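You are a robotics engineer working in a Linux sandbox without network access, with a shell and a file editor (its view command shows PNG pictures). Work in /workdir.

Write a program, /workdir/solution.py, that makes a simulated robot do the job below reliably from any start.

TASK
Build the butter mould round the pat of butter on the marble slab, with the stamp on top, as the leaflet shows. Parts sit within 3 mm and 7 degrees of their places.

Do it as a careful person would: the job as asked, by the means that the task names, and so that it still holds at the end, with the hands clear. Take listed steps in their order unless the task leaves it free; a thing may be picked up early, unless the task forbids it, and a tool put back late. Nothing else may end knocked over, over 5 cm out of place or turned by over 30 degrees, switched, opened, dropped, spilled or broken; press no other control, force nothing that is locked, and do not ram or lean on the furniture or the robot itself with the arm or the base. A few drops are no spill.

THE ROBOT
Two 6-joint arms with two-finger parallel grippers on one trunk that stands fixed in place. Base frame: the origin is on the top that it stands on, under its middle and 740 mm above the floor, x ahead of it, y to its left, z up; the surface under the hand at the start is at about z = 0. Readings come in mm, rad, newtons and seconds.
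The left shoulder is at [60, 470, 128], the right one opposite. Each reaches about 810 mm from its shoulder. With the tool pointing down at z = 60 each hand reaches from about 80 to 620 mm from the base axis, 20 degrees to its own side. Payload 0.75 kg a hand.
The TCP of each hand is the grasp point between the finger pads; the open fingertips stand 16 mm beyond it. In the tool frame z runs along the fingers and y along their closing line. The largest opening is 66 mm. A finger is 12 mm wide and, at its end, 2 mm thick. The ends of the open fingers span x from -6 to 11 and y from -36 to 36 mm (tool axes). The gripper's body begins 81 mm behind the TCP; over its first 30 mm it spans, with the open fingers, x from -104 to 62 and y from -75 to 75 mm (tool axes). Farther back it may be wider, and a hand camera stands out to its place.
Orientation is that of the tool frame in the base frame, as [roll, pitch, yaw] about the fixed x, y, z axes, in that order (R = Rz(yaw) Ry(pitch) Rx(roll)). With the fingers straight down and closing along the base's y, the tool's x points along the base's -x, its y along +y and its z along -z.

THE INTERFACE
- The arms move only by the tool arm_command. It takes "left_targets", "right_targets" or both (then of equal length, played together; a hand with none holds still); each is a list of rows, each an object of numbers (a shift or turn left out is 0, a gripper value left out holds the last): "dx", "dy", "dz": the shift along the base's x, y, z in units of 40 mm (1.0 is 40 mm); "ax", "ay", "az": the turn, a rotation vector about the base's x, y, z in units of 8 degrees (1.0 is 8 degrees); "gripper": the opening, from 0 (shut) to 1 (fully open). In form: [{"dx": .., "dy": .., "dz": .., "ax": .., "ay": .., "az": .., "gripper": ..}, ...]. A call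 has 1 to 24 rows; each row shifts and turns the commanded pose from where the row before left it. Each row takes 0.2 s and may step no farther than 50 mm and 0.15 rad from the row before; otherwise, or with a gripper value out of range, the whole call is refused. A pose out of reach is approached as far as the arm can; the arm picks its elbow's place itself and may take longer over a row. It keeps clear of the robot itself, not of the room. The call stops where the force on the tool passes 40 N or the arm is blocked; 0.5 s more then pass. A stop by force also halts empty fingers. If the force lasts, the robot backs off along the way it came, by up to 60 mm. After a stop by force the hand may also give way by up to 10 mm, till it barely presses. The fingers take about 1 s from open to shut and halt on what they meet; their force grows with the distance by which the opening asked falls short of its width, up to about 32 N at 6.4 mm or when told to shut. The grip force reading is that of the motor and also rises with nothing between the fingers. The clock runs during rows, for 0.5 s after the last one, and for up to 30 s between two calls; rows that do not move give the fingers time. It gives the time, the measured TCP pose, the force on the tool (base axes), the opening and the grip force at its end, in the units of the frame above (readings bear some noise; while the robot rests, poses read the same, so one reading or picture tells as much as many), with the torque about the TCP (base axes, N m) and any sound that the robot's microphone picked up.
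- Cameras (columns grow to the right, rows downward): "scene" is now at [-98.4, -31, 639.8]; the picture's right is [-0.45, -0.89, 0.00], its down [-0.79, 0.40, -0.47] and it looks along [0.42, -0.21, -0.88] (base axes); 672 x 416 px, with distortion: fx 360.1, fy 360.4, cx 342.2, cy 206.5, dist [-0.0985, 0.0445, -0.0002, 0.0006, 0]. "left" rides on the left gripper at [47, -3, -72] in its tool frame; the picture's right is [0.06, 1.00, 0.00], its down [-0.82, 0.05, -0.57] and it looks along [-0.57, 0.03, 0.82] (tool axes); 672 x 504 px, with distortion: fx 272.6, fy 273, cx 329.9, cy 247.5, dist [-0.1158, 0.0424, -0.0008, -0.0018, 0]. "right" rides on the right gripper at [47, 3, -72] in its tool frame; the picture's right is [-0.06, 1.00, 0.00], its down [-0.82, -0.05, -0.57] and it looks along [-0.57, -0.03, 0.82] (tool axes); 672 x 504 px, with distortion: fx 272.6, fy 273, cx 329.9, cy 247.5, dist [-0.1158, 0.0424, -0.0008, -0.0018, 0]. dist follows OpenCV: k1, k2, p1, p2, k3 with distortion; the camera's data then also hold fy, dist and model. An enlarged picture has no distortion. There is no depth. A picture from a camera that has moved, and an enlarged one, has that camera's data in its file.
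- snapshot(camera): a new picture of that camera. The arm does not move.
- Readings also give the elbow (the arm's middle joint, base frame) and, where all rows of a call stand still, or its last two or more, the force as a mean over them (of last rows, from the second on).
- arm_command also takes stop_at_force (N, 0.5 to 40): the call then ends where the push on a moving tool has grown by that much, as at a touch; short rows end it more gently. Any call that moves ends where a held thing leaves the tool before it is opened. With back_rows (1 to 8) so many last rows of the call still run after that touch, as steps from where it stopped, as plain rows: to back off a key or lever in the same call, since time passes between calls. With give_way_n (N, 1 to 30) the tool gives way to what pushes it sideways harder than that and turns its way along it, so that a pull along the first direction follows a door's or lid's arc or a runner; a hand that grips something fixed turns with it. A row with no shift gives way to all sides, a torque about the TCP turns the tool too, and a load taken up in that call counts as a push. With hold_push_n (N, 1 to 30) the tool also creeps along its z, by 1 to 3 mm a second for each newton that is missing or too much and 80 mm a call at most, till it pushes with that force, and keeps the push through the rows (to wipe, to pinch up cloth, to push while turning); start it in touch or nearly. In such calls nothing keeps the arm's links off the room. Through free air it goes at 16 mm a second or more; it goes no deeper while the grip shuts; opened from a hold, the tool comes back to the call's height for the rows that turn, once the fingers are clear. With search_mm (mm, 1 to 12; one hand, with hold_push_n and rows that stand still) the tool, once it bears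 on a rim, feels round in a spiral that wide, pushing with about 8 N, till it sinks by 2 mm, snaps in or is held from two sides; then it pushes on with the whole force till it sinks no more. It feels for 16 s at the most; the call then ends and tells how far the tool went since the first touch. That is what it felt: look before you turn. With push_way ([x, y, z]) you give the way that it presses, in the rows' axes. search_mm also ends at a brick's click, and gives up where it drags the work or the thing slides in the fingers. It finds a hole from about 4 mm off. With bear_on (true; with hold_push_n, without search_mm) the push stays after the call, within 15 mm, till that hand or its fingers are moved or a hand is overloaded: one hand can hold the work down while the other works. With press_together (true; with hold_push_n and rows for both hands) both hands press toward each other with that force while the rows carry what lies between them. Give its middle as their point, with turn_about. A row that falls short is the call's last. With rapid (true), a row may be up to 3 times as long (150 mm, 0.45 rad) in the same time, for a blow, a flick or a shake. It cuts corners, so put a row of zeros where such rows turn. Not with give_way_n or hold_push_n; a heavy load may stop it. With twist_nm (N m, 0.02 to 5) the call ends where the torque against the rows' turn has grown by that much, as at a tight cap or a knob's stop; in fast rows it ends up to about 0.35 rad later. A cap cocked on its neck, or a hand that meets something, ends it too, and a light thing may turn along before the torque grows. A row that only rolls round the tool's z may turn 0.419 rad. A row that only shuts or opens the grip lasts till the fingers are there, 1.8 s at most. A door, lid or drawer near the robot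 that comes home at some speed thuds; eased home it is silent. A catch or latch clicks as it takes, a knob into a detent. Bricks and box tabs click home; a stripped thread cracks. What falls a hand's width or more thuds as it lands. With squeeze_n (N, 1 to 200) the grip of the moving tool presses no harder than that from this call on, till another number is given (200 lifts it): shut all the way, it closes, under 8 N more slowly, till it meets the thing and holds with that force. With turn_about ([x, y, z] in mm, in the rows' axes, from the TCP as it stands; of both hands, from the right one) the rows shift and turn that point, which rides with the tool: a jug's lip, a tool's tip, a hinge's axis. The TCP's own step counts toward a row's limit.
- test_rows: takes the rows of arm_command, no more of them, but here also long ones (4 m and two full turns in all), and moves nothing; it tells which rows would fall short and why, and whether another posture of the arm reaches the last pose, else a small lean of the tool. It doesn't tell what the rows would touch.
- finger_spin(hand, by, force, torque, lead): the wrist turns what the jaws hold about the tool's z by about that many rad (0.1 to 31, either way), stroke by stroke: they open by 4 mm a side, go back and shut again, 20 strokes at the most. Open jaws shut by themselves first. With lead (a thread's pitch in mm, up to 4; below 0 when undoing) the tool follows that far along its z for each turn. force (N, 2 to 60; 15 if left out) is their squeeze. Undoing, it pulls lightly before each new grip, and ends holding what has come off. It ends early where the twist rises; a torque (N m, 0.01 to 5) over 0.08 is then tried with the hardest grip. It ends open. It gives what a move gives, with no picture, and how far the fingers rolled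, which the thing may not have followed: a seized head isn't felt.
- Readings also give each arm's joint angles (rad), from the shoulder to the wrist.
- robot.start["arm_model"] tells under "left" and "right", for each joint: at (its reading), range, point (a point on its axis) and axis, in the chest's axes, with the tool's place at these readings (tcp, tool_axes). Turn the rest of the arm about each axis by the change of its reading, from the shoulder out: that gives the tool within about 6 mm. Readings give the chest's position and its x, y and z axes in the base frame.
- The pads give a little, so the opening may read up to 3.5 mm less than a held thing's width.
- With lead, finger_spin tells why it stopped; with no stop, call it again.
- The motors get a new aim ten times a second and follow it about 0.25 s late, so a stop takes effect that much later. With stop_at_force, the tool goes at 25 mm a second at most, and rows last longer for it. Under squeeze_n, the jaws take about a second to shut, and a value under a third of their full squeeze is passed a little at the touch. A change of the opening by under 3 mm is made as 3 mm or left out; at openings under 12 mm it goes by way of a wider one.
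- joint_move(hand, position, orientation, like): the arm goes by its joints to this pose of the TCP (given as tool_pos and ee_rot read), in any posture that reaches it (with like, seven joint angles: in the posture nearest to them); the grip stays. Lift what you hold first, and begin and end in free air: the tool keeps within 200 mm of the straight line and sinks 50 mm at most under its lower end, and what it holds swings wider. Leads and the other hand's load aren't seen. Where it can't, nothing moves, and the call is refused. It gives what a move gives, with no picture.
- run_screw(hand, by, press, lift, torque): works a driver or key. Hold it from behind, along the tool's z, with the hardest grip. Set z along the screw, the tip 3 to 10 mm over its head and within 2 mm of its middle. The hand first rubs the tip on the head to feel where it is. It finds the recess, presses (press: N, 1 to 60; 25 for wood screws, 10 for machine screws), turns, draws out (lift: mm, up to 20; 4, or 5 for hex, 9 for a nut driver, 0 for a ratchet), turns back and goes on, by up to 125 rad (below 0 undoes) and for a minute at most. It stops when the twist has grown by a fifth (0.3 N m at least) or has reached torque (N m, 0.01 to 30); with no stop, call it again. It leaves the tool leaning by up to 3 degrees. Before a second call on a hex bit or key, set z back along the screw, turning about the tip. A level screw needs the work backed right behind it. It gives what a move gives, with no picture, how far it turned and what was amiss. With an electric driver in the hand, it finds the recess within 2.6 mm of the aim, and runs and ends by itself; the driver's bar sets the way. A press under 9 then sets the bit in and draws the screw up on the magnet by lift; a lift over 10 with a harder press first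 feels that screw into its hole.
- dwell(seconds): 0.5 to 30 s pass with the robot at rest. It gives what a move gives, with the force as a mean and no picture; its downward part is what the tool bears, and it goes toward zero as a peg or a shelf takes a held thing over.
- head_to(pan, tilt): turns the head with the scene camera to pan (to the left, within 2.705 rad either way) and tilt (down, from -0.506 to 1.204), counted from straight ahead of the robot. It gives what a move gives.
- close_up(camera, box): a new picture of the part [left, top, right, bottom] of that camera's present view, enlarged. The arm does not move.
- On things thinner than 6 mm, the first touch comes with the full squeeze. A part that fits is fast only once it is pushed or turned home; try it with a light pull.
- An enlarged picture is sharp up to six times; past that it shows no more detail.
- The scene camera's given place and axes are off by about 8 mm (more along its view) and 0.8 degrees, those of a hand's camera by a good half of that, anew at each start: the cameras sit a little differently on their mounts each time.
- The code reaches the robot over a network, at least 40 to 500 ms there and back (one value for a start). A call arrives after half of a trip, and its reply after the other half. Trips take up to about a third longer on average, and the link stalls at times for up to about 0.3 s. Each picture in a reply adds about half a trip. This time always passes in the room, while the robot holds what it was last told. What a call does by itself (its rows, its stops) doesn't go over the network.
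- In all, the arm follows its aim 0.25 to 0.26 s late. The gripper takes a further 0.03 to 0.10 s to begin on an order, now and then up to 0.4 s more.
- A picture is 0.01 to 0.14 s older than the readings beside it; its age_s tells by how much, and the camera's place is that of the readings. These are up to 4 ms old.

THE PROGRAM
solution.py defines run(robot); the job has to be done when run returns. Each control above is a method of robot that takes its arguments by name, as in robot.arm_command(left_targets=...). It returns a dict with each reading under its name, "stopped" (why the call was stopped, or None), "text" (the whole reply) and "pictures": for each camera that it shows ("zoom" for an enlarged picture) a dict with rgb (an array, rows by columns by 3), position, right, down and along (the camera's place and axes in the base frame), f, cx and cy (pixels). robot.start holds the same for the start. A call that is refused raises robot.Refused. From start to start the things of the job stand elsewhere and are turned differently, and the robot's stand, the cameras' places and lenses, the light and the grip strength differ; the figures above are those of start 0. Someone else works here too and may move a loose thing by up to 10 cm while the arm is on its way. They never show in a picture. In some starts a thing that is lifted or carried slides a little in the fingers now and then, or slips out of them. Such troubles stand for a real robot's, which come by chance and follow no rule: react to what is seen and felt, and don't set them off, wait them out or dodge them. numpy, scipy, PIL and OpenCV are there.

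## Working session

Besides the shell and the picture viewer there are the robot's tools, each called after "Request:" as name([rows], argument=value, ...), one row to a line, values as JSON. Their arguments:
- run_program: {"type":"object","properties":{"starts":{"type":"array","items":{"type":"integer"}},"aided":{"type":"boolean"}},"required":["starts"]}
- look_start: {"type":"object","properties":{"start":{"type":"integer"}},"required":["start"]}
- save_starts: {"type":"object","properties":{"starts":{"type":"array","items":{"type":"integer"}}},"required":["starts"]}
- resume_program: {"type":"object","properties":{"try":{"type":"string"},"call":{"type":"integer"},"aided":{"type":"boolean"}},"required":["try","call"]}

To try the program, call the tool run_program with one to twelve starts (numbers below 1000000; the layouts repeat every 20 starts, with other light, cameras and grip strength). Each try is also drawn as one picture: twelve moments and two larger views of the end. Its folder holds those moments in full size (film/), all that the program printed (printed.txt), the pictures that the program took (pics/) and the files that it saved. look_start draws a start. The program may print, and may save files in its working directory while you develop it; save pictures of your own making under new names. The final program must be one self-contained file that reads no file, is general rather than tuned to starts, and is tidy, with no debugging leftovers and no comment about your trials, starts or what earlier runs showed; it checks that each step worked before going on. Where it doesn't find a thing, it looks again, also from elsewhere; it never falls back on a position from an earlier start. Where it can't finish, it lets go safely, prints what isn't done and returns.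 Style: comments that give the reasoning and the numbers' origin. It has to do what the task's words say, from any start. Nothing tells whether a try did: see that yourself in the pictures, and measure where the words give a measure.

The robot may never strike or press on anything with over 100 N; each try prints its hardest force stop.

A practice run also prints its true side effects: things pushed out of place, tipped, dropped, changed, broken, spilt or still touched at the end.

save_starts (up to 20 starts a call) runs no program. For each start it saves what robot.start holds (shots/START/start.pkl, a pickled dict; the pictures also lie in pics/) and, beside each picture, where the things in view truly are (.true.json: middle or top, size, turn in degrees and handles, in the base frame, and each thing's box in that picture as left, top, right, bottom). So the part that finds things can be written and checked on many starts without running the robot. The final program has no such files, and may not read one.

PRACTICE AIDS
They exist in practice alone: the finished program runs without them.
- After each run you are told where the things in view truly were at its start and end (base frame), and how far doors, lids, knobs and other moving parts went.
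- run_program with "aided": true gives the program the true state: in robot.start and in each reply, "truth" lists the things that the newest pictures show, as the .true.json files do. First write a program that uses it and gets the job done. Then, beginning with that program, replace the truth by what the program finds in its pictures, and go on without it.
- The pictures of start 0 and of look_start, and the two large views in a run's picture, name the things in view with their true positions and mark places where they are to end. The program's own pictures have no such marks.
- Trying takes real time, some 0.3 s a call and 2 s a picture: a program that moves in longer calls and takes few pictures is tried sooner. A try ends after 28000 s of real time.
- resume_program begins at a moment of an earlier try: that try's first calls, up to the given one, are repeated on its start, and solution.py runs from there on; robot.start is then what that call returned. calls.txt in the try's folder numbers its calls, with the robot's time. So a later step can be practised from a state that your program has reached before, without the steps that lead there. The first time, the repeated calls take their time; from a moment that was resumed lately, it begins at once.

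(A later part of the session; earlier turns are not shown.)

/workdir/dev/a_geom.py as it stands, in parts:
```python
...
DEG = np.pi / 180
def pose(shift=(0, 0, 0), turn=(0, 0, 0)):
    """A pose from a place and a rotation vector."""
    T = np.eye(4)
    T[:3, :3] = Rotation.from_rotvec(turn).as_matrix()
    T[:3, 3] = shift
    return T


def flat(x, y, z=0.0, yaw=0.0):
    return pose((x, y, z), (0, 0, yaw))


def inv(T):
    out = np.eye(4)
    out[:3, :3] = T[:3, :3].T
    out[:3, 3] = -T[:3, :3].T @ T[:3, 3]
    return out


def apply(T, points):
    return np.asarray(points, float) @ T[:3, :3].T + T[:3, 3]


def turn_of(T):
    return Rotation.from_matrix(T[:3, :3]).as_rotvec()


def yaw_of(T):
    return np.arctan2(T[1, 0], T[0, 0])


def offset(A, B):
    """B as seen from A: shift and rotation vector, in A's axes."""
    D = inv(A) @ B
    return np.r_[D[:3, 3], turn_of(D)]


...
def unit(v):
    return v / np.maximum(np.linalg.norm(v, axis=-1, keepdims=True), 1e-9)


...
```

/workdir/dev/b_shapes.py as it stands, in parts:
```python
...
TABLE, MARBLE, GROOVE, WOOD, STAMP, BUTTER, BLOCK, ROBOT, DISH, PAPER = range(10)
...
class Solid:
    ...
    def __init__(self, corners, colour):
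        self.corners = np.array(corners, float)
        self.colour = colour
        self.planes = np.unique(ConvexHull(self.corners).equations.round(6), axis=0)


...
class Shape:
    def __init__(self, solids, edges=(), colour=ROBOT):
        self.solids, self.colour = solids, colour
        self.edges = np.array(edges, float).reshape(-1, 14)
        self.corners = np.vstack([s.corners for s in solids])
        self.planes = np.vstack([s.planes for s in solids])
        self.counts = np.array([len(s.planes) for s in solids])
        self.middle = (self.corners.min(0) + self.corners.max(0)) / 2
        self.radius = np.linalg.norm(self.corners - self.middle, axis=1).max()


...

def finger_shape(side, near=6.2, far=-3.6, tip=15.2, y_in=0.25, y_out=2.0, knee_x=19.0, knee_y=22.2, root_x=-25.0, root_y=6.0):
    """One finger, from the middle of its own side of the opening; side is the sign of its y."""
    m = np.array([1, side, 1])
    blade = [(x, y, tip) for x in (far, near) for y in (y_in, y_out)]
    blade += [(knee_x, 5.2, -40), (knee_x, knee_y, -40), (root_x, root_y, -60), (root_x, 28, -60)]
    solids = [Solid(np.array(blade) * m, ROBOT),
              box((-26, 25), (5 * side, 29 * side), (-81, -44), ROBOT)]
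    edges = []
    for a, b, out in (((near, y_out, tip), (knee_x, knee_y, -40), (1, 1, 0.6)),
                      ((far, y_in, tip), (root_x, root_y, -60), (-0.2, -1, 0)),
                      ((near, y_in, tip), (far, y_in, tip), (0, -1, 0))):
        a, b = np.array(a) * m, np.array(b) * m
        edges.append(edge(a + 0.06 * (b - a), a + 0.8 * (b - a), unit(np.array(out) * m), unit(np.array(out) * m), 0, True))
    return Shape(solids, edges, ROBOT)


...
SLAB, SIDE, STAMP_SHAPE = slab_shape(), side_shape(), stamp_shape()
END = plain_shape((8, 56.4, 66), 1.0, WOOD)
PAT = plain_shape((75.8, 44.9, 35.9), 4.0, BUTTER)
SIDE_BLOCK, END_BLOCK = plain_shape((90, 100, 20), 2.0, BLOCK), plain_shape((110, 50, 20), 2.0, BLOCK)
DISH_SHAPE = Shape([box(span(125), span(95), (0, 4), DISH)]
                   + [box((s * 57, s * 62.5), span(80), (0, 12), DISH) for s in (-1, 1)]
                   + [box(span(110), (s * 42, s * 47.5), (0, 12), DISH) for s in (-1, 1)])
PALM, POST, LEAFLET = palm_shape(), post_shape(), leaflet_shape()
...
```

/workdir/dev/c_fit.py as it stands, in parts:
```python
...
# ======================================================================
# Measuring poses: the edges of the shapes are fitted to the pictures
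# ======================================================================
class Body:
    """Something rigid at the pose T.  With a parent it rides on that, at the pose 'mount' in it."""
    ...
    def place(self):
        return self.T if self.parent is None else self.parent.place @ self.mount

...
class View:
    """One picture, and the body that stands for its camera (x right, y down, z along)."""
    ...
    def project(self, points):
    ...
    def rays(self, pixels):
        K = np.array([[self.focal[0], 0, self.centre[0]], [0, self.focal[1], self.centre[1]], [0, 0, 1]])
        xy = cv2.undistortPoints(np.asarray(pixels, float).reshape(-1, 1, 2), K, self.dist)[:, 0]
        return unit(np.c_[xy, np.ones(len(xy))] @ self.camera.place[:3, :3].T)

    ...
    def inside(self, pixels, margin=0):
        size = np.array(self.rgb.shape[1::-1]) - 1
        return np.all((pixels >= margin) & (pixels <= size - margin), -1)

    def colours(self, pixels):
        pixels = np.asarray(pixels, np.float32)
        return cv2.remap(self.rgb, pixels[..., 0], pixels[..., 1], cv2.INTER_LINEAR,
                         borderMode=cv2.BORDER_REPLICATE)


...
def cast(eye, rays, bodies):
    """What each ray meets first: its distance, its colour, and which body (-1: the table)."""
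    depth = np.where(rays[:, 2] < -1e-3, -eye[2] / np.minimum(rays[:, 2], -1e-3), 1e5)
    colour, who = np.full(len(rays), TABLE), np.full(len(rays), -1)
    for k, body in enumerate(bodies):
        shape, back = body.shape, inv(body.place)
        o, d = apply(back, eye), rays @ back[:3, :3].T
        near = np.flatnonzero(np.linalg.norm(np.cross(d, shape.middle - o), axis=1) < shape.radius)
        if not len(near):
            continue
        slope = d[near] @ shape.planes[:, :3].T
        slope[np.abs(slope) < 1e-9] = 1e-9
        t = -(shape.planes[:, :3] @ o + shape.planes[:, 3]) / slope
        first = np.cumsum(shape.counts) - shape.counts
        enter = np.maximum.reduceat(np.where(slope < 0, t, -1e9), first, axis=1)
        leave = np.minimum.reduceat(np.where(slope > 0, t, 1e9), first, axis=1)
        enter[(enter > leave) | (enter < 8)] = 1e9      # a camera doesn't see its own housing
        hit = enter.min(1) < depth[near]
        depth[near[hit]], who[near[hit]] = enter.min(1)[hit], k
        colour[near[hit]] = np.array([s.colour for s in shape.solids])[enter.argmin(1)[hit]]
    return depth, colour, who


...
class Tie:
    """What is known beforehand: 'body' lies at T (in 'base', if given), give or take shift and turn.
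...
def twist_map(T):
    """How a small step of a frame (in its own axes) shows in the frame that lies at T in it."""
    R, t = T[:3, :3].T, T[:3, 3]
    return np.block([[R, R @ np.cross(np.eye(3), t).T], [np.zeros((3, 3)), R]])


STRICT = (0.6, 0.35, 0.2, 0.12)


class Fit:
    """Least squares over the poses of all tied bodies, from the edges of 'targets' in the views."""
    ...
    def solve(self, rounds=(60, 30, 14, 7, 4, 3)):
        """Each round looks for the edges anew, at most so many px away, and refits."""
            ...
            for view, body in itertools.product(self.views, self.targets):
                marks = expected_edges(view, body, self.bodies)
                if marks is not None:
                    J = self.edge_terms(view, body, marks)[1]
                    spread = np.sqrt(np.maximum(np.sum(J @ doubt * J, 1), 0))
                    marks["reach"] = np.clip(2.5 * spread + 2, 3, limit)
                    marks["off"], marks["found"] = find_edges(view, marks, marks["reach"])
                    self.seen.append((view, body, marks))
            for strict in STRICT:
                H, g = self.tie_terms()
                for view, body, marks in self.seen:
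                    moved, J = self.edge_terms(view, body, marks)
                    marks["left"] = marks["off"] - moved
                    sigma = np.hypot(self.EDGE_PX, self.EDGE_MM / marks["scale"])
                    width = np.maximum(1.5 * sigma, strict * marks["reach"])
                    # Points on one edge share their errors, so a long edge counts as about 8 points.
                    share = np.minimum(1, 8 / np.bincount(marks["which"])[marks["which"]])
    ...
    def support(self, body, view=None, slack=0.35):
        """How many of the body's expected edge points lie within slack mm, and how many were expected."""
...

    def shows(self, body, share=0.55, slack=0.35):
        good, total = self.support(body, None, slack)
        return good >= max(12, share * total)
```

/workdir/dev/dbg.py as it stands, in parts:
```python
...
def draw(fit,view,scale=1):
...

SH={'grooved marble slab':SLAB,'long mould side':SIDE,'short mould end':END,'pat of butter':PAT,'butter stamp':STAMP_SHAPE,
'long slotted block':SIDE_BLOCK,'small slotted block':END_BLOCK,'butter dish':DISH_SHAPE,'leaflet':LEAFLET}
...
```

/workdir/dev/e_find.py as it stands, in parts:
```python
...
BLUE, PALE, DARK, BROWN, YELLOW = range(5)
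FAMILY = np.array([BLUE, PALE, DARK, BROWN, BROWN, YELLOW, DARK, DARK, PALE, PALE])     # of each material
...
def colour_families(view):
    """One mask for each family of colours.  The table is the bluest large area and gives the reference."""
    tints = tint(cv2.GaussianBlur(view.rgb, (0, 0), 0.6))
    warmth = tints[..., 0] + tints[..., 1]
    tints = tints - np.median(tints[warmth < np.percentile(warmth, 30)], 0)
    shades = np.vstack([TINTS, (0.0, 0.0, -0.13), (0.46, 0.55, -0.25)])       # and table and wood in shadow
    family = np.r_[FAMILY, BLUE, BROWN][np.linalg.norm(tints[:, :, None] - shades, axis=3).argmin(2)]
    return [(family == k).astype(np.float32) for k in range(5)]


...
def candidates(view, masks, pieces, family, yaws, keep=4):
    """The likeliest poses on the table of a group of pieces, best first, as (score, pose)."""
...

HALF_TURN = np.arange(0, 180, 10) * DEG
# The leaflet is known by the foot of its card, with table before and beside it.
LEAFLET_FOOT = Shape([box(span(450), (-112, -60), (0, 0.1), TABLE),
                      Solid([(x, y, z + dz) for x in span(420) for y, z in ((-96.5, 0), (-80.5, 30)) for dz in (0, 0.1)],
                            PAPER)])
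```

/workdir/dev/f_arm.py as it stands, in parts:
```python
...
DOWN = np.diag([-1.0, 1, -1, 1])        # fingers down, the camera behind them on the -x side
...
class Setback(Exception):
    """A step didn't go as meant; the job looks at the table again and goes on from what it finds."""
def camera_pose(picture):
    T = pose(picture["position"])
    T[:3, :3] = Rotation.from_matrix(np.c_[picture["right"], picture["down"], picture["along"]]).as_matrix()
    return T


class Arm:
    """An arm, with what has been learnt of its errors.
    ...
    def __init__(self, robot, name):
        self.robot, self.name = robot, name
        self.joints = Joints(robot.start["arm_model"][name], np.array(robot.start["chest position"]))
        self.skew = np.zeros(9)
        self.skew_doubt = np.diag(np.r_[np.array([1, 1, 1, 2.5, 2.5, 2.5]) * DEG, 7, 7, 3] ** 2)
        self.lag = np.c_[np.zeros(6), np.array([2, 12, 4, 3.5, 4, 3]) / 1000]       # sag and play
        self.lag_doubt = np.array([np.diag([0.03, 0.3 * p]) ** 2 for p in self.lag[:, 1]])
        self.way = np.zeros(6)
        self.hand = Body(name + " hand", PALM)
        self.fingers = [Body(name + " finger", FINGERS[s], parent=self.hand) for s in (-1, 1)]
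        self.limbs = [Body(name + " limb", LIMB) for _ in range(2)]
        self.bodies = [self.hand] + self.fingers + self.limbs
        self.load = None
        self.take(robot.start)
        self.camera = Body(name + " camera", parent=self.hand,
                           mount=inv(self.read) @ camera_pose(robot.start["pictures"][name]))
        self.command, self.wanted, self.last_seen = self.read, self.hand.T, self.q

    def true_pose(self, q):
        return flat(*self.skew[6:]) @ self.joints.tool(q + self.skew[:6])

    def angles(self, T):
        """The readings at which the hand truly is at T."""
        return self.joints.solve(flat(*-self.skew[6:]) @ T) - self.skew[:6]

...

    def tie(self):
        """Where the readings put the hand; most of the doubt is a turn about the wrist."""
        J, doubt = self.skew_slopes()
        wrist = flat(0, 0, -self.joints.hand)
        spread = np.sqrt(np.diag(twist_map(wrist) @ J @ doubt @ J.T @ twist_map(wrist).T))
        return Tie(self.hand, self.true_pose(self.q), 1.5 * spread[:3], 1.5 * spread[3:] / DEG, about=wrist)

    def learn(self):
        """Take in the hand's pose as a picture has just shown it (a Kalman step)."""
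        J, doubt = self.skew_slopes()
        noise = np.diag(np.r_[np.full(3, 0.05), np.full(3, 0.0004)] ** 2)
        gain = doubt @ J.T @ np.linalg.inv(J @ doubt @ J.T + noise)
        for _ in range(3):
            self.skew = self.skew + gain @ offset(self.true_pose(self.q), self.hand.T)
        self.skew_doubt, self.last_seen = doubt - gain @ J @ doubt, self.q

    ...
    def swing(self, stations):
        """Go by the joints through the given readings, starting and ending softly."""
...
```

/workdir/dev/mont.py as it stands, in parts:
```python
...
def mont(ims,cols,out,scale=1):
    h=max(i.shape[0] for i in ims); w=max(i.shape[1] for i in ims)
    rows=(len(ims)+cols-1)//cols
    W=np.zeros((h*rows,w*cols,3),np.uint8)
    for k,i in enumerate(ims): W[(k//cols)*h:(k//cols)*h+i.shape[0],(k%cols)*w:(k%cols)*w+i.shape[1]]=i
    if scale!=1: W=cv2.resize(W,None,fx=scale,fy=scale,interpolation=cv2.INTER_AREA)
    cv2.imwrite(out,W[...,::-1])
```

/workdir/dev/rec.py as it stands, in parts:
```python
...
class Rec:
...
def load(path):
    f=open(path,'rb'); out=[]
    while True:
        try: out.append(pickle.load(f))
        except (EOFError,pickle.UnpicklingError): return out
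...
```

```bash
cd /workdir; python - <<'E'
p='dev/b_shapes.py'; s=open(p).read()
s=s.replace("near=6.2, far=-3.6, tip=15.6","X")
s=s.replace("def finger_shape(side, near=6.2, far=-3.6, tip=15.2, y_in=0.25, y_out=2.0, knee_x=19.0, knee_y=22.2, root_x=-25.0, root_y=6.0):",
"def finger_shape(side, near=8.25, far=-1.42, tip=15.6, y_in=-0.1, y_out=2.45,\n                 knee_x=20.2, knee_y=23.8, root_x=-26.7, root_y=6.4):")
s=s.replace('''        self.planes = np.unique(ConvexHull(self.corners).equations.round(6), axis=0)
''','''        hull = ConvexHull(self.corners)
        self.planes = np.unique(hull.equations.round(6), axis=0)
        # Points at most 7 mm apart along its edges, which are where two unlike faces meet.
        ridges = {tuple(sorted(np.delete(hull.simplices[f], k))) for f, row in enumerate(hull.neighbors)
                  for k, g in enumerate(row) if not np.allclose(hull.equations[f], hull.equations[g], atol=1e-6)}
        self.wire = np.vstack([np.linspace(a, b, int(np.linalg.norm(b - a) / 7) + 2)
                               for a, b in self.corners[sorted(ridges)]])
''')
s=s.replace('''        self.counts = np.array([len(s.planes) for s in solids])
''','''        self.firsts = np.cumsum([0] + [len(s.planes) for s in solids[:-1]])
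        self.wire = np.unique(np.vstack([s.wire for s in solids]).round(3), axis=0)
''')
open(p,'w').write(s)
p='dev/c_fit.py'; s=open(p).read()
s=s.replace("        first = np.cumsum(shape.counts) - shape.counts\n","").replace(", first, axis=1)",", shape.firsts, axis=1)")
s=s.replace("STRICT = (0.6, 0.35, 0.2, 0.12)\n\n\n","").replace("for strict in STRICT:","for strict in (0.6, 0.35, 0.2, 0.12):       # stray points count less and less")
s=s.replace('''    def shows(self, body, share=0.55, slack=0.35):
        good, total = self.support(body, None, slack)
        return good >= max(12, share * total)''','''    def shows(self, body, share=0.5, slack=0.5, view=None):
        good, total = self.support(body, view, slack)
        return good >= max(10, share * total)

    def misses(self, body):
        """The body should be well in view, but isn't where it was."""
        good, total = self.support(body, None, 1.0)
        return total >= 25 and good < 0.35 * total''')
open(p,'w').write(s)
p='dev/e_find.py'; s=open(p).read()
s=s.replace("np.percentile(warmth, 30)","np.percentile(warmth, 15)")
s=s.replace('''HALF_TURN = np.arange(0, 180, 10) * DEG
''','''def align(view, hand, things, riding, step=6, reach=16):
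    """Turn the hand about its camera till the things' colours fall on those of its picture.

    This takes out the errors that are too large for the edges; 'riding' is what moves with the hand.
    """
    h, w = (n // step for n in view.rgb.shape[:2])
    grid = np.stack(np.meshgrid(np.arange(-reach, w + reach), np.arange(-reach, h + reach)), -1)
    pixels, eye, start = (grid + 0.5) * step - 0.5, view.camera.place[:3, 3], hand.T
    own = (cast(eye, view.rays(pixels), riding)[2] >= 0).reshape(grid.shape[:2])[reach:-reach, reach:-reach]
    free = 1 - cv2.dilate(np.uint8(own), np.ones((3, 3)))
    masks = [cv2.resize(m, (w, h), interpolation=cv2.INTER_AREA) * free for m in colour_families(view)]
    about, tried = view.camera.mount, []
    for roll in np.array([0, -3, 3, -6, 6]) * DEG:
        hand.T = start @ about @ flat(0, 0, 0, roll) @ inv(about)
        family = FAMILY[cast(eye, view.rays(pixels), things)[1]].reshape(grid.shape[:2])
        score = sum(cv2.matchTemplate(np.float32(family == k), masks[k], cv2.TM_CCORR) for k in range(5))
        _, best, _, at = cv2.minMaxLoc(score)
        right, down = (np.array(at) - reach) * step / view.focal
        tried.append((best, hand.T @ about @ pose(turn=(-0.85 * down, 0.85 * right, 0)) @ inv(about)))
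    hand.T = max(tried, key=lambda t: t[0])[1]


HALF_TURN, FULL_TURN = np.arange(0, 180, 10) * DEG, np.arange(0, 360, 10) * DEG
''')
open(p,'w').write(s)
E
cat > dev/g_world.py <<'E'
from f_arm import *
# ======================================================================
# The table and what is on it
# ======================================================================
HERE = np.eye(4)
FLIP = flat(0, 0, 0, np.pi)
PINCH = flat(3, 0, 8)       # the middle of the pads' last 15 mm, in the tool's frame
# How far a thing may have gone since it was last seen: mm along, and degrees about, x, y and z.
ON_TABLE = (1.5, 1.5, 0.04), (0.03, 0.03, 1.0)
IN_SLOT = (0.6, 0.6, 0.3), (0.7, 0.7, 0.5)
LET_GO = (2.0, 2.0, 3.0), (3.0, 3.0, 3.0)
HELD = (1.5, 0.4, 1.5), (0.7, 3.0, 0.7)         # in the tool's axes: it swivels about the closing line


class Thing(Body):
    """A thing of the job.  It stands on, or is held by, the body 'on' (None: the table)."""

    def __init__(self, name, shape, on=None, T=None, leeway=ON_TABLE):
        super().__init__(name, shape, T)
        self.on, self.leeway = on, leeway

    def tie(self, slack=1.0):
        about = inv(self.T) @ self.on.T @ PINCH if self.leeway is HELD else inv(pose(turn=turn_of(self.T)))
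        base = HERE if self.on is None else self.on.T
        return Tie(self, inv(base) @ self.T, *(slack * np.array(self.leeway)), self.on, about)


def resting(body, shift, turn):
    return Tie(body, body.T, (shift, shift, 0.04), (0.03, 0.03, turn))


class World:
    def __init__(self, robot):
        self.robot = robot
        self.arms = [Arm(robot, name) for name in ("left", "right")]
        self.head, self.head_error, self.overview = Body("head camera"), HERE, None
        self.post, self.leaflet = Body("mast", POST), Body("leaflet", LEAFLET)
        self.slab, self.stamp = Thing("slab", SLAB), Thing("stamp", STAMP_SHAPE)
        # The pat lies 4 mm up in its dish, and the boards stand 8 mm up in the slots of their blocks.
        self.pat = Thing("pat of butter", PAT, T=flat(0, 0, 4))
        self.dish = Thing("dish", DISH_SHAPE, self.pat)
        blocks = Thing("long block", SIDE_BLOCK), Thing("small block", END_BLOCK)
        self.sides = [Thing("long side", SIDE, blocks[0], flat(0, y, 8), IN_SLOT) for y in (-28, 28)]
        self.ends = [Thing("short end", END, blocks[1], flat(x, 0, 8), IN_SLOT) for x in (-27, 27)]
        self.things = [self.slab, *blocks, *self.sides, *self.ends, self.pat, self.dish, self.stamp]
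        self.lost = set(self.things) | {self.leaflet}
        self.surveyed = False

    @property
    def known(self):
        return [b for b in self.things if b not in self.lost]

    @property
    def fixtures(self):
        return [b for b in (self.post, self.leaflet) if b not in self.lost]

    @property
    def bodies(self):
        return self.known + self.fixtures + [b for arm in self.arms for b in arm.bodies]

    def group(self, thing):
        return [thing] + [b for b in self.things if b.on is thing]

    # ---------------------------------------------------------------- pictures
    def aim_head(self, pan, tilt):
        self.robot.head_to(pan=pan, tilt=tilt)
        self.robot.dwell(seconds=0.5)
        picture = self.robot.snapshot(camera="scene")["pictures"]["scene"]
        if self.overview is not None:
            self.head_error = inv(self.head_given) @ self.head.T
        self.head_given = camera_pose(picture)
        self.head.T = self.head_given @ self.head_error
        self.overview = View(picture, self.head)

    def close_up(self, things, margin=10):
        """An enlarged picture of these things from the head."""
        px = self.overview.project(np.vstack([apply(b.place, b.shape.corners) for b in things]))
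        size = np.array(self.overview.rgb.shape[1::-1], float)
        zoom = np.clip(np.min(size / (np.ptp(px, axis=0) + 2 * margin)), 1.2, 6)
        corner = np.clip((px.min(0) + px.max(0) - size / zoom) / 2, 0, size - size / zoom)
        reply = self.robot.close_up(camera="scene", box=[int(v) for v in np.r_[corner, corner + size / zoom]])
        return View(reply["pictures"]["zoom"], self.head)

    def hand_view(self, arm):
        return View(self.robot.snapshot(camera=arm.name)["pictures"][arm.name], arm.camera)

    def locate_camera(self, arm):
        """Find how a hand's camera sits on its mount from the open fingers in its picture."""
        view = self.hand_view(arm)
        view.camera = loose = Body("camera", T=arm.camera.place)
        fit = Fit([view], arm.fingers, arm.fingers, [Tie(loose, loose.T, (3, 3, 6), 0.4)])
        fit.solve((50, 35, 20, 12, 7, 4, 3))
        found = all(fit.shows(finger) for finger in arm.fingers)
        if found:
            arm.camera.mount = inv(arm.hand.T) @ loose.T
        return found

    def look(self, arm, focus):
        """Measure the hand and the things round it in one fit to the hand's and the head's pictures.

        The things in 'focus' have to show, and no neighbour may have gone.
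        """
        views = [self.hand_view(arm), self.close_up(focus)]
        near = [b for b in self.known if b in focus or np.linalg.norm((b.T - arm.hand.T)[:2, 3]) < 260]
        before = [(b, b.T) for b in self.known + [arm.hand]]
        riding = arm.bodies[:3] + [arm.load] * (arm.load is not None)
        for slack in (1, 3):
            ties = [arm.tie(slack)] + [b.tie(slack) for b in self.known]
            if slack > 1 or np.linalg.norm(arm.q - arm.last_seen) > 0.3 or not arm.seen:
                grip = inv(arm.hand.T) @ riding[-1].place
                align(views[0], arm.hand, [b for b in self.known + self.fixtures if b not in riding], riding)
                if arm.load is not None:
                    arm.load.T = arm.hand.T @ grip
            fit = Fit(views, near, self.bodies, ties).solve((30, 18, 10, 6, 4, 3) if slack == 1 else (60, 40, 25, 15, 8, 5, 3))
            good, total = np.sum([fit.support(b, views[0], 0.6) for b in near if b is not arm.load], 0)
            absent = [b for b in near if fit.misses(b) or (b in focus and not fit.shows(b))]
            DEBUG.look(self, arm, fit, views, near, absent)
            if good >= max(20, 0.45 * total) and not absent:
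                arm.learn()
                return fit
            for body, T in before:
                body.T = T
        raise Setback("not seen where expected: " + (", ".join(b.name for b in absent) or "the hand"))

    # ---------------------------------------------------------------- finding
    def free_masks(self):
        """The colour masks of the overview, with the known things blotted out."""
        blot = np.ones(self.overview.rgb.shape[:2], np.uint8)
        for body in self.known:
            for solid in body.shape.solids:
                if FAMILY[solid.colour] in (BROWN, YELLOW):
                    px = self.overview.project(apply(body.T, solid.corners))
                    cv2.fillConvexPoly(blot, cv2.convexHull(np.round(px).astype(np.int32)), 0)
        return [m * blot for m in colour_families(self.overview)]

    def behind_leaflet(self, T):
        x, y, _ = apply(inv(self.leaflet.T), T[:3, 3])
        return self.leaflet not in self.lost and y > -96 and abs(x) < 210 + 0.3 * (y + 96)

    def find(self, group):
        """Look for a thing with all that stood on it; the best matches are checked in close-ups."""
        origin = flat(*group[0].T[:2, 3], 0, yaw_of(group[0].T))
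        pieces = [(b.shape, inv(origin) @ b.T) for b in group if b is not self.dish]
        family = FAMILY[pieces[0 if group[0] is self.slab else -1][0].colour]
        others = [b for b in self.bodies if b not in group]
        carrier = Body("group")
        riders = [Body(b.name, b.shape, parent=carrier, mount=inv(origin) @ b.T) for b in group]
        telling = [r for r in riders if r.shape.colour not in (BLOCK, ROBOT)] or riders
        head, first = self.head.T, len(self.known) == 0
        yaws = FULL_TURN if self.surveyed else HALF_TURN
        for score, T in candidates(self.overview, self.free_masks(), pieces, family, yaws, 5):
            if score < 0.45 or self.behind_leaflet(T):
                continue
            view = None
            for twist in (0, -18, 18):      # a small, round thing's yaw is unsure in the overview
                carrier.T = T @ flat(0, 0, 0, twist * DEG)
                view = view or self.close_up(riders)
                # The first thing found also shows, by its size, how far off the camera is.
                ties = [resting(carrier, 6, 8)] + [Tie(self.head, head, (4, 4, 16), 0.4)] * first
                fit = Fit([view], riders, riders + others, ties).solve((45, 30, 20, 14, 9, 6, 4))
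                DEBUG.fit(fit)
                if all(fit.shows(r, 0.6, 1.0) for r in telling):
                    for body, rider in zip(group, riders):
                        body.T = rider.place
                    self.lost -= set(group)
                    return view
                self.head.T = head
        return None

    def find_leaflet(self):
        facing, foot = np.arange(-126, -53, 6) * DEG, flat(0, 96)
        for score, T in candidates(self.overview, self.free_masks(), [(LEAFLET_FOOT, foot)], PALE, facing, 2):
            card = Body("leaflet", LEAFLET, T @ foot)
            fit = Fit([self.overview], [card], [card] + self.known, [resting(card, 15, 4)])
            if score > 0.6 and fit.solve((20, 12, 7, 4)).shows(card, 0.4):
                self.leaflet.T = card.T
                self.lost.discard(self.leaflet)
                return

    def face_notches(self, side, views):
        """Turn a long side's model so that its notches are where the pictures show them."""
        unlike = np.zeros(2)
        for view, (k, y), x in itertools.product(views, enumerate((3.6, -3.6)), (-45, 45)):
            spots = apply(side.T, [(x + dx, y, 62) for dx in (-3.5, 0, 3.5, -10, 10)])
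            eye, px = view.camera.place[:3, 3], view.project(spots)
            depth = cast(eye, unit(spots - eye), self.bodies)[0]
            if view.inside(px, 2).all() and np.all(depth > np.linalg.norm(spots - eye, axis=1) - 3):
                rgb = view.colours(px[None])[0]
                unlike[k] += np.abs(rgb[:3] - rgb[3:].mean(0)).mean()
        DEBUG.say("notches", unlike)
        if unlike[1] > unlike[0]:
            side.T = side.T @ FLIP

    def survey(self):
        """Check what is known and look for what is lost.  The things' sizes correct the camera's pose."""
        self.overview = View(self.robot.snapshot(camera="scene")["pictures"]["scene"], self.head)
        views, bases = [], [b for b in self.things if b.on is None]
        for base in bases:
            group = [b for b in self.group(base) if b not in self.lost and len(b.shape.edges)]
            if group:
                views.append(self.close_up(group))
                fit = Fit(views[-1:], group, self.bodies, [b.tie(2) for b in self.group(base)])
                fit.solve((20, 12, 7, 4, 3))
                DEBUG.fit(fit)
                for thing in filter(fit.misses, group):
                    self.lost |= set(self.group(thing))
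        for base in bases:
            if base in self.lost:
                views.append(self.find(self.group(base)))
            if base is self.slab:
                self.find_leaflet()
        views = [v for v in views if v is not None]
        standing = [b for b in self.known if b.leeway is not HELD]
        if not self.surveyed and not self.lost:
            ties = [Tie(self.head, self.head_given, (7, 7, 14), 0.8)]
            ties += [resting(b, 20, 2) if b.on is None and b is not self.pat else b.tie() for b in standing if b is not self.pat]
            ties += [Tie(self.pat, self.pat.T, (20, 20, 0.1), (0.03, 0.03, 2))]
            fit = Fit(views, standing, self.bodies, ties).solve((10, 7, 5, 4, 3))
            DEBUG.fit(fit)
            self.find_leaflet()
            self.surveyed = True
        for side in self.sides:
            if side in standing and side.on is not self.slab:
                self.face_notches(side, views)
E
cat > dev/devbug.py <<'E'
"""Development only."""
import numpy as np, cv2, time, os
np.set_printoptions(precision=2,suppress=True,linewidth=200)
class Debug:
    n=0; robot=None; save=True; out='.'
    def say(s,*a): print(f'[{getattr(s.robot,"n",0)}]',*a,flush=True)
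    def pic(s,fit,tag):
        from dbg import draw; from mont import mont
        if s.save:
            s.n+=1; mont([draw(fit,v) for v in fit.views],min(3,len(fit.views)),f'{s.out}/dbg_{getattr(s.robot,"n",0):03d}_{s.n:03d}_{tag}.jpg')
    def fit(s,fit):
        s.say('fit',' '.join(f'{b.name}{fit.support(b,None,1.0)}' for b in fit.targets)); s.pic(fit,'fit')
    def look(s,w,arm,fit,views,near,absent):
        from a_geom import offset
        d=offset(arm.true_pose(arm.q),arm.hand.T)*[1,1,1,57.3,57.3,57.3]
        s.say('  look',arm.name,'surprise',d,' '.join(f'{b.name.split()[-1]}:%d/%d,%d/%d'%(fit.support(b,views[0],.5)+fit.support(b,views[1],.5)) for b in near if fit.support(b)[1]),'ABSENT' if absent else '',*[b.name for b in absent]); s.pic(fit,'look')
DEBUG=Debug()
E
sed -i '1a from devbug import DEBUG' dev/g_world.py
python - <<'E'
p='/workdir/dev/f_arm.py'; s=open(p).read()
s=s.replace("7, 7, 3] ** 2","10, 10, 3] ** 2")
s=s.replace("        self.load = None\n","        self.load, self.seen = None, False\n")
s=s.replace("def tie(self):","def tie(self, slack=1.0):").replace("spread = np.sqrt(np.diag(twist_map(wrist) @ J @ doubt @ J.T @ twist_map(wrist).T))","spread = 1.5 * slack * np.sqrt(np.diag(twist_map(wrist) @ J @ doubt @ J.T @ twist_map(wrist).T))").replace("1.5 * spread[:3], 1.5 * spread[3:] / DEG","spread[:3], spread[3:] / DEG")
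s=s.replace("self.skew_doubt, self.last_seen = doubt - gain @ J @ doubt, self.q","self.skew_doubt, self.last_seen, self.seen = doubt - gain @ J @ doubt, self.q, True")
open(p,'w').write(s)
E
cat > solution.py <<'E'
import sys; sys.path.insert(0,'/workdir/dev')
from g_world import *
from rec import Rec
import time
def run(robot):
    t0=time.time()
    robot=DEBUG.robot=Rec(robot); w=World(robot)
    for a,s in zip(w.arms,(1,-1)):
        a.swing([a.angles(flat(290,s*400,230,-s*0.3)@DOWN)])
        m=a.camera.mount; print(a.name,w.locate_camera(a),offset(m,a.camera.mount)*[1,1,1,57,57,57], a.lag[:,0]*1000)
    w.aim_head(0,1.08); w.survey()
    print('lost',[b.name for b in w.lost],offset(w.head_given,w.head.T)*[1,1,1,57,57,57])
    print([(b.name,b.T[:3,3].round(0),round(yaw_of(b.T)/DEG)) for b in w.known+w.fixtures]); print(time.time()-t0)
    j=w.arms[0].joints; print(j.upper,j.fore,j.hand,j.shoulder)
E
```

```text
(no output)
```

Request:
run_program(starts=[0,3,8,10,12,14], aided=true)

```text
start 0: the program ran to its end; ended at 23 s after 13 calls; force stops 0; side effects: none; picture: runs/008_start0/film.png
truly, at the start (base frame, mm): grooved marble slab middle [236.0, -100.0, 12.0], turned -46.0 degrees; long mould side middle [302.0, -314.0, 39.0], turned -117.0 degrees; short mould end middle [213.0, 155.0, 41.0], turned -79.0 degrees; long mould side middle [352.0, -339.0, 39.0], turned -117.0 degrees; short mould end middle [223.0, 102.0, 41.0], turned -79.0 degrees; pat of butter middle [394.0, 97.0, 22.0], turned -96.0 degrees; butter stamp middle [391.0, -198.0, 28.0], turned 88.0 degrees; butter dish middle [394.0, 97.0, 6.0], turned -100.0 degrees; small slotted block middle [218.0, 129.0, 10.0], turned -79.0 degrees; long slotted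 block middle [327.0, -327.0, 10.0], turned -117.0 degrees; leaflet middle [566.0, -101.0, 133.0], turned -89.0 degrees
truly, at the end (base frame, mm): grooved marble slab middle [236.0, -100.0, 12.0], turned -46.0 degrees; long mould side middle [302.0, -314.0, 39.0], turned -117.0 degrees; short mould end middle [213.0, 155.0, 41.0], turned -79.0 degrees; long mould side middle [352.0, -339.0, 39.0], turned -117.0 degrees; short mould end middle [223.0, 102.0, 41.0], turned -79.0 degrees; pat of butter middle [394.0, 97.0, 22.0], turned -96.0 degrees; butter stamp middle [391.0, -198.0, 28.0], turned 88.0 degrees; long slotted block middle [327.0, -327.0, 10.0], turned -117.0 degrees; small slotted block middle [218.0, 129.0, 10.0], turned -79.0 degrees; butter dish middle [394.0, 97.0, 6.0], turned -100.0 degrees; leaflet middle [566.0, -101.0, 133.0], turned -89.0 degrees
left True [-3.07  1.11  0.96 -0.24  0.13  0.3 ] [ 12.94 -10.09 -22.59 -12.65  26.11  14.11]
right True [ 5.92 -4.01 -0.52  0.43  0.14  0.12] [-8.97 -8.28 -3.82  0.    8.42 -9.33]
[9] fit slab(158, 158)
[10] fit long block(32, 42) long side(62, 70) long side(66, 69)
[11] fit small block(95, 103) short end(49, 49) short end(50, 50)
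[12] fit pat of butter(84, 84) dish(0, 0)
[13] fit stamp(75, 75)
[13] fit slab(217, 217) long block(44, 64) small block(110, 123) long side(88, 96) long side(108, 117) short end(51, 51) short end(50, 50) pat of butter(96, 96) dish(0, 0) stamp(125, 125)
[13] notches [ 5.5 94.7]
[13] notches [ 11.7  403.83]
lost [] [  1.3   -3.24 -18.62  -0.35  -0.53   0.36]
[('slab', array([232., -99.,  -0.]), 135), ('long block', array([ 325., -325.,   -0.]), 63), ('small block', array([213., 130.,  -0.]), 101), ('long side', array([ 350., -337.,    8.]), -117), ('long side', array([ 300., -312.,    8.]), -117), ('short end', array([218., 104.,   8.]), 101), ('short end', array([208., 157.,   8.]), 101), ('pat of butter', array([389., 100.,   4.]), 84), ('dish', array([389., 100.,  -0.]), 84), ('stamp', array([ 387., -195.,    0.]), 89), ('mast', array([0., 0., 0.]), 0), ('leaflet', array([567., -97.,   0.]), -89)]
41.697925329208374
305.87598794282627 299.9748822818337 199.72766458355235 [ 59.9 469.6 127.9]

start 3: the program ran to its end; ended at 23 s after 13 calls; force stops 0; side effects: none; picture: runs/008_start3/film.png
truly, at the start (base frame, mm): grooved marble slab middle [219.0, 13.0, 12.0], turned -84.0 degrees; long mould side middle [354.0, -116.0, 39.0], turned -59.0 degrees; short mould end middle [177.0, 226.0, 41.0], turned -79.0 degrees; long mould side middle [402.0, -87.0, 39.0], turned -59.0 degrees; short mould end middle [187.0, 173.0, 41.0], turned -79.0 degrees; pat of butter middle [373.0, 209.0, 22.0], turned -105.0 degrees; butter stamp middle [155.0, -205.0, 28.0], turned 103.0 degrees; long slotted block middle [378.0, -101.0, 10.0], turned -59.0 degrees; butter dish middle [373.0, 209.0, 6.0], turned -109.0 degrees; leaflet middle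 [585.0, -35.0, 133.0], turned -98.0 degrees; small slotted block middle [182.0, 200.0, 10.0], turned -79.0 degrees
truly, at the end (base frame, mm): grooved marble slab middle [219.0, 13.0, 12.0], turned -84.0 degrees; long mould side middle [354.0, -116.0, 39.0], turned -59.0 degrees; short mould end middle [177.0, 226.0, 41.0], turned -79.0 degrees; long mould side middle [402.0, -87.0, 39.0], turned -59.0 degrees; short mould end middle [187.0, 173.0, 41.0], turned -79.0 degrees; pat of butter middle [373.0, 209.0, 22.0], turned -105.0 degrees; butter stamp middle [155.0, -205.0, 28.0], turned 103.0 degrees; butter dish middle [373.0, 209.0, 6.0], turned -109.0 degrees; small slotted block middle [182.0, 200.0, 10.0], turned -79.0 degrees; long slotted block middle [378.0, -101.0, 10.0], turned -59.0 degrees
left True [ 3.67 -0.04 10.62  0.26  0.46 -0.06] [ 10.46  -6.09 -10.24  -7.79   4.65  15.93]
right True [ 3.92 -4.7  13.65 -0.09 -0.   -0.34] [-23.39 -11.37 -12.22   0.    13.19 -17.67]
[9] fit slab(268, 268)
[10] fit long block(44, 47) long side(66, 70) long side(67, 71)
[11] fit small block(91, 101) short end(50, 50) short end(53, 53)
[12] fit pat of butter(81, 81) dish(0, 0)
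[13] fit stamp(99, 99)
[13] fit slab(364, 364) long block(57, 61) small block(101, 118) long side(66, 70) long side(73, 77) short end(50, 50) short end(53, 53) pat of butter(81, 81) dish(0, 0) stamp(99, 99)
[13] notches [ 6.01 83.6 ]
[13] notches [  7.09 135.9 ]
lost [] [-0.04  0.52 13.96 -0.47  0.23 -0.17]
[('slab', array([219.,  10.,  -0.]), 96), ('long block', array([ 377., -105.,   -0.]), 121), ('small block', array([183., 198.,  -0.]), 100), ('long side', array([401., -90.,   8.]), -59), ('long side', array([ 353., -119.,    8.]), -59), ('short end', array([188., 171.,   8.]), 100), ('short end', array([178., 224.,   8.]), 100), ('pat of butter', array([375., 206.,   4.]), 74), ('dish', array([375., 206.,   0.]), 74), ('stamp', array([ 154., -207.,    0.]), 103), ('mast', array([0., 0., 0.]), 0), ('leaflet', array([590., -41.,   0.]), -99)]
45.28681945800781
305.9273770031051 299.97334881619065 199.72668825172062 [ 60.1 469.9 127.9]

start 8: the program ran to its end; ended at 20 s after 13 calls; force stops 0; side effects: none; picture: runs/008_start8/film.png
truly, at the start (base frame, mm): grooved marble slab middle [394.0, -74.0, 12.0], turned 91.0 degrees; long mould side middle [316.0, -277.0, 39.0], turned -126.0 degrees; short mould end middle [281.0, 123.0, 41.0], turned -106.0 degrees; long mould side middle [361.0, -311.0, 39.0], turned -126.0 degrees; short mould end middle [266.0, 71.0, 41.0], turned -106.0 degrees; pat of butter middle [418.0, 133.0, 22.0], turned -93.0 degrees; butter stamp middle [149.0, -176.0, 28.0], turned 47.0 degrees; small slotted block middle [274.0, 97.0, 10.0], turned -106.0 degrees; long slotted block middle [338.0, -294.0, 10.0], turned -126.0 degrees; butter dish middle [418.0, 133.0, 6.0], turned -97.0 degrees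; leaflet middle [592.0, -12.0, 133.0], turned -92.0 degrees
truly, at the end (base frame, mm): grooved marble slab middle [394.0, -74.0, 12.0], turned 91.0 degrees; long mould side middle [316.0, -277.0, 39.0], turned -126.0 degrees; short mould end middle [281.0, 123.0, 41.0], turned -106.0 degrees; long mould side middle [361.0, -311.0, 39.0], turned -126.0 degrees; short mould end middle [266.0, 71.0, 41.0], turned -106.0 degrees; pat of butter middle [418.0, 133.0, 22.0], turned -93.0 degrees; butter stamp middle [149.0, -176.0, 28.0], turned 47.0 degrees; long slotted block middle [338.0, -294.0, 10.0], turned -126.0 degrees; butter dish middle [418.0, 133.0, 6.0], turned -97.0 degrees; small slotted block middle [274.0, 97.0, 10.0], turned -106.0 degrees
left True [-0.93 -2.08  4.7   0.2   0.14  0.43] [ 23.92  -2.36 -16.52   0.    17.37  22.13]
right True [-1.4  -1.81 -0.01  0.11 -0.06 -0.33] [ -4.99  -5.83 -13.42   0.    14.54  -7.3 ]
[9] fit slab(270, 271)
[10] fit long block(30, 41) long side(58, 63) long side(61, 63)
[11] fit small block(63, 72) short end(46, 46) short end(47, 47)
[12] fit pat of butter(74, 74) dish(0, 0)
[13] fit stamp(83, 83)
[13] fit slab(376, 377) long block(29, 42) small block(64, 73) long side(58, 63) long side(61, 63) short end(60, 60) short end(72, 72) pat of butter(90, 90) dish(0, 0) stamp(83, 83)
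[13] notches [ 3.91 97.14]
[13] notches [  4.1  197.53]
lost [] [-0.5   0.33 -7.18  0.23  0.29 -0.22]
[('slab', array([397., -64.,  -0.]), 92), ('long block', array([ 344., -285.,   -0.]), 54), ('small block', array([275., 105.,   0.]), 75), ('long side', array([ 367., -301.,    8.]), -126), ('long side', array([ 322., -269.,    8.]), -126), ('short end', array([268.,  79.,   8.]), 75), ('short end', array([283., 132.,   8.]), 75), ('pat of butter', array([420., 143.,   4.]), 88), ('dish', array([420., 143.,   0.]), 88), ('stamp', array([ 153., -169.,    0.]), 47), ('mast', array([0., 0., 0.]), 0), ('leaflet', array([601.,   1.,   0.]), -92)]
42.625550508499146
305.88327839226514 300.0264988296867 199.72548660599128 [ 59.9 470.3 128.2]

start 10: the program ran to its end; ended at 22 s after 13 calls; force stops 0; side effects: none; picture: runs/008_start10/film.png
truly, at the start (base frame, mm): grooved marble slab middle [361.0, -53.0, 12.0], turned 47.0 degrees; long mould side middle [320.0, -250.0, 39.0], turned -112.0 degrees; short mould end middle [176.0, 78.0, 41.0], turned -75.0 degrees; long mould side middle [372.0, -271.0, 39.0], turned -112.0 degrees; short mould end middle [191.0, 26.0, 41.0], turned -75.0 degrees; pat of butter middle [417.0, 146.0, 22.0], turned -84.0 degrees; butter stamp middle [134.0, -177.0, 28.0], turned -1.0 degrees; butter dish middle [417.0, 146.0, 6.0], turned -88.0 degrees; long slotted block middle [346.0, -260.0, 10.0], turned -112.0 degrees; small slotted block middle [183.0, 52.0, 10.0], turned -75.0 degrees; leaflet middle [608.0, -131.0, 133.0], turned -88.0 degrees
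truly, at the end (base frame, mm): grooved marble slab middle [361.0, -53.0, 12.0], turned 47.0 degrees; long mould side middle [320.0, -250.0, 39.0], turned -112.0 degrees; short mould end middle [176.0, 78.0, 41.0], turned -75.0 degrees; long mould side middle [372.0, -271.0, 39.0], turned -112.0 degrees; short mould end middle [191.0, 26.0, 41.0], turned -75.0 degrees; pat of butter middle [417.0, 146.0, 22.0], turned -84.0 degrees; butter stamp middle [134.0, -177.0, 28.0], turned -1.0 degrees; long slotted block middle [346.0, -260.0, 10.0], turned -112.0 degrees; butter dish middle [417.0, 146.0, 6.0], turned -88.0 degrees; small slotted block middle [183.0, 52.0, 10.0], turned -75.0 degrees; leaflet middle [608.0, -131.0, 133.0], turned -88.0 degrees
left True [-2.05  1.82 -4.41 -0.4  -0.16 -0.39] [ 18.82  -2.26 -19.96 -11.58  19.54  19.11]
right True [-0.34  1.12 -3.36  0.02 -0.11 -0.11] [-4.66 -5.71 -9.89  0.   10.83 -5.04]
[9] fit slab(166, 166)
[10] fit long block(31, 41) long side(62, 68) long side(64, 66)
[11] fit small block(106, 108) short end(47, 47) short end(66, 66)
[12] fit pat of butter(74, 77) dish(0, 0)
[13] fit stamp(95, 97)
[13] fit slab(216, 216) long block(43, 58) small block(105, 108) long side(76, 85) long side(83, 87) short end(60, 60) short end(72, 72) pat of butter(98, 101) dish(0, 0) stamp(93, 95)
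[13] notches [ 2.76 92.5 ]
[13] notches [ 11.3  293.34]
lost [] [-1.65 -2.26 -4.06 -0.65  0.74 -0.53]
[('slab', array([365., -51.,  -0.]), 48), ('long block', array([ 352., -258.,   -0.]), 68), ('small block', array([187.,  53.,  -0.]), 106), ('long side', array([ 378., -269.,    8.]), -112), ('long side', array([ 326., -248.,    8.]), -112), ('short end', array([195.,  27.,   8.]), 106), ('short end', array([180.,  79.,   8.]), 106), ('pat of butter', array([421., 148.,   4.]), 96), ('dish', array([421., 148.,   0.]), 96), ('stamp', array([ 139., -176.,    0.]), -1), ('mast', array([0., 0., 0.]), 0), ('leaflet', array([ 618., -127.,    0.]), -88)]
42.97803616523743
305.831947317477 300.06615937156255 199.73006784157462 [ 60.  470.2 128. ]

start 12: the program ran to its end; ended at 23 s after 13 calls; force stops 0; side effects: none; picture: runs/008_start12/film.png
truly, at the start (base frame, mm): grooved marble slab middle [228.0, 13.0, 12.0], turned 99.0 degrees; long mould side middle [294.0, -231.0, 39.0], turned -105.0 degrees; short mould end middle [242.0, 246.0, 41.0], turned -111.0 degrees; long mould side middle [348.0, -246.0, 39.0], turned -105.0 degrees; short mould end middle [222.0, 196.0, 41.0], turned -111.0 degrees; pat of butter middle [415.0, 200.0, 22.0], turned -98.0 degrees; butter stamp middle [169.0, -293.0, 28.0], turned 167.0 degrees; leaflet middle [515.0, -111.0, 133.0], turned -94.0 degrees; small slotted block middle [232.0, 221.0, 10.0], turned -111.0 degrees; butter dish middle [415.0, 200.0, 6.0], turned -102.0 degrees; long slotted block middle [321.0, -239.0, 10.0], turned -105.0 degrees
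truly, at the end (base frame, mm): grooved marble slab middle [228.0, 13.0, 12.0], turned 99.0 degrees; long mould side middle [294.0, -231.0, 39.0], turned -105.0 degrees; short mould end middle [242.0, 246.0, 41.0], turned -111.0 degrees; long mould side middle [348.0, -246.0, 39.0], turned -105.0 degrees; short mould end middle [222.0, 196.0, 41.0], turned -111.0 degrees; pat of butter middle [415.0, 200.0, 22.0], turned -98.0 degrees; butter stamp middle [169.0, -293.0, 28.0], turned 167.0 degrees; long slotted block middle [321.0, -239.0, 10.0], turned -105.0 degrees; small slotted block middle [232.0, 221.0, 10.0], turned -111.0 degrees; butter dish middle [415.0, 200.0, 6.0], turned -102.0 degrees; leaflet middle [515.0, -111.0, 133.0], turned -94.0 degrees
left True [-2.8  -1.66 -1.05 -0.19 -0.48 -0.08] [ 5.3  -1.83 -9.71  0.    6.75  7.72]
right True [-0.07  1.73 -6.73  0.19 -0.34  0.38] [-13.78  -5.56 -21.9    0.    23.86 -14.9 ]
[9] fit slab(249, 249)
[10] fit long block(35, 48) long side(67, 75) long side(70, 76)
[11] fit small block(65, 68) short end(51, 51) short end(53, 53)
[12] fit pat of butter(85, 85) dish(0, 0)
[13] fit stamp(93, 93)
[13] fit slab(258, 258) long block(35, 48) small block(69, 74) long side(68, 75) long side(70, 76) short end(51, 51) short end(53, 53) pat of butter(85, 85) dish(0, 0) stamp(93, 93)
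[13] notches [ 6.34 81.41]
[13] notches [  4.29 163.41]
lost [] [ 0.58 -1.83 -5.84 -0.49 -0.08  0.02]
[('slab', array([225.,  14.,   0.]), 99), ('long block', array([ 320., -237.,   -0.]), 76), ('small block', array([226., 222.,  -0.]), 69), ('long side', array([ 348., -244.,    8.]), -104), ('long side', array([ 293., -230.,    8.]), -104), ('short end', array([217., 197.,   8.]), 69), ('short end', array([236., 247.,   8.]), 69), ('pat of butter', array([410., 202.,   4.]), 82), ('dish', array([410., 202.,   0.]), 82), ('stamp', array([ 169., -294.,    0.]), 168), ('mast', array([0., 0., 0.]), 0), ('leaflet', array([ 517., -107.,    0.]), -94)]
46.55613684654236
305.89954233375374 300.04842942431804 199.72345881242896 [ 60.  470.  128.1]

start 14: the program ran to its end; ended at 26 s after 13 calls; force stops 0; side effects: none; picture: runs/008_start14/film.png
truly, at the start (base frame, mm): grooved marble slab middle [242.0, -50.0, 12.0], turned 125.0 degrees; long mould side middle [248.0, -279.0, 39.0], turned -96.0 degrees; short mould end middle [241.0, 169.0, 41.0], turned -71.0 degrees; long mould side middle [304.0, -285.0, 39.0], turned -96.0 degrees; short mould end middle [259.0, 118.0, 41.0], turned -71.0 degrees; pat of butter middle [369.0, 184.0, 22.0], turned -91.0 degrees; butter stamp middle [151.0, -238.0, 28.0], turned 108.0 degrees; small slotted block middle [250.0, 144.0, 10.0], turned -71.0 degrees; butter dish middle [369.0, 184.0, 6.0], turned -95.0 degrees; long slotted block middle [276.0, -282.0, 10.0], turned -96.0 degrees; leaflet middle [555.0, -173.0, 133.0], turned -88.0 degrees
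truly, at the end (base frame, mm): grooved marble slab middle [242.0, -50.0, 12.0], turned 125.0 degrees; long mould side middle [248.0, -279.0, 39.0], turned -96.0 degrees; short mould end middle [241.0, 169.0, 41.0], turned -71.0 degrees; long mould side middle [304.0, -285.0, 39.0], turned -96.0 degrees; short mould end middle [259.0, 118.0, 41.0], turned -71.0 degrees; pat of butter middle [369.0, 184.0, 22.0], turned -91.0 degrees; butter stamp middle [151.0, -238.0, 28.0], turned 108.0 degrees; long slotted block middle [276.0, -282.0, 10.0], turned -96.0 degrees; butter dish middle [369.0, 184.0, 6.0], turned -95.0 degrees; small slotted block middle [250.0, 144.0, 10.0], turned -71.0 degrees; leaflet middle [555.0, -173.0, 133.0], turned -88.0 degrees
left True [ 1.06  4.3  -7.28 -0.11  0.36 -0.08] [  3.11   0.53 -14.95   0.    11.57   6.48]
right True [ 0.07  4.31  4.11 -0.43  0.07  0.57] [-19.92  -7.53  -7.71  17.61   8.74 -16.28]
[9] fit slab(168, 168)
[10] fit long block(42, 51) long side(79, 85) long side(79, 86)
[11] fit small block(93, 96) short end(62, 62) short end(47, 47)
[12] fit pat of butter(75, 75) dish(0, 0)
[13] fit stamp(88, 90)
[13] fit slab(194, 195) long block(85, 97) small block(149, 154) long side(95, 102) long side(95, 102) short end(139, 139) short end(70, 70) pat of butter(108, 108) dish(0, 0) stamp(116, 118)
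[13] notches [ 4.43 87.89]
[13] notches [  4.09 143.52]
lost [] [-0.14  0.6   8.4  -0.28  0.42 -0.3 ]
[('slab', array([247., -44.,   0.]), 126), ('long block', array([ 285., -275.,   -0.]), 84), ('small block', array([253., 151.,  -0.]), 110), ('long side', array([ 313., -278.,    8.]), -96), ('long side', array([ 257., -272.,    8.]), -96), ('short end', array([262., 125.,   8.]), 110), ('short end', array([244., 176.,   8.]), 110), ('pat of butter', array([372., 192.,   4.]), 89), ('dish', array([372., 192.,  -0.]), 89), ('stamp', array([ 158., -232.,    0.]), 109), ('mast', array([0., 0., 0.]), 0), ('leaflet', array([ 567., -162.,    0.]), -88)]
48.44573640823364
305.92051255187187 299.95349639569133 199.81826743318538 [ 59.9 469.9 128.1]
```

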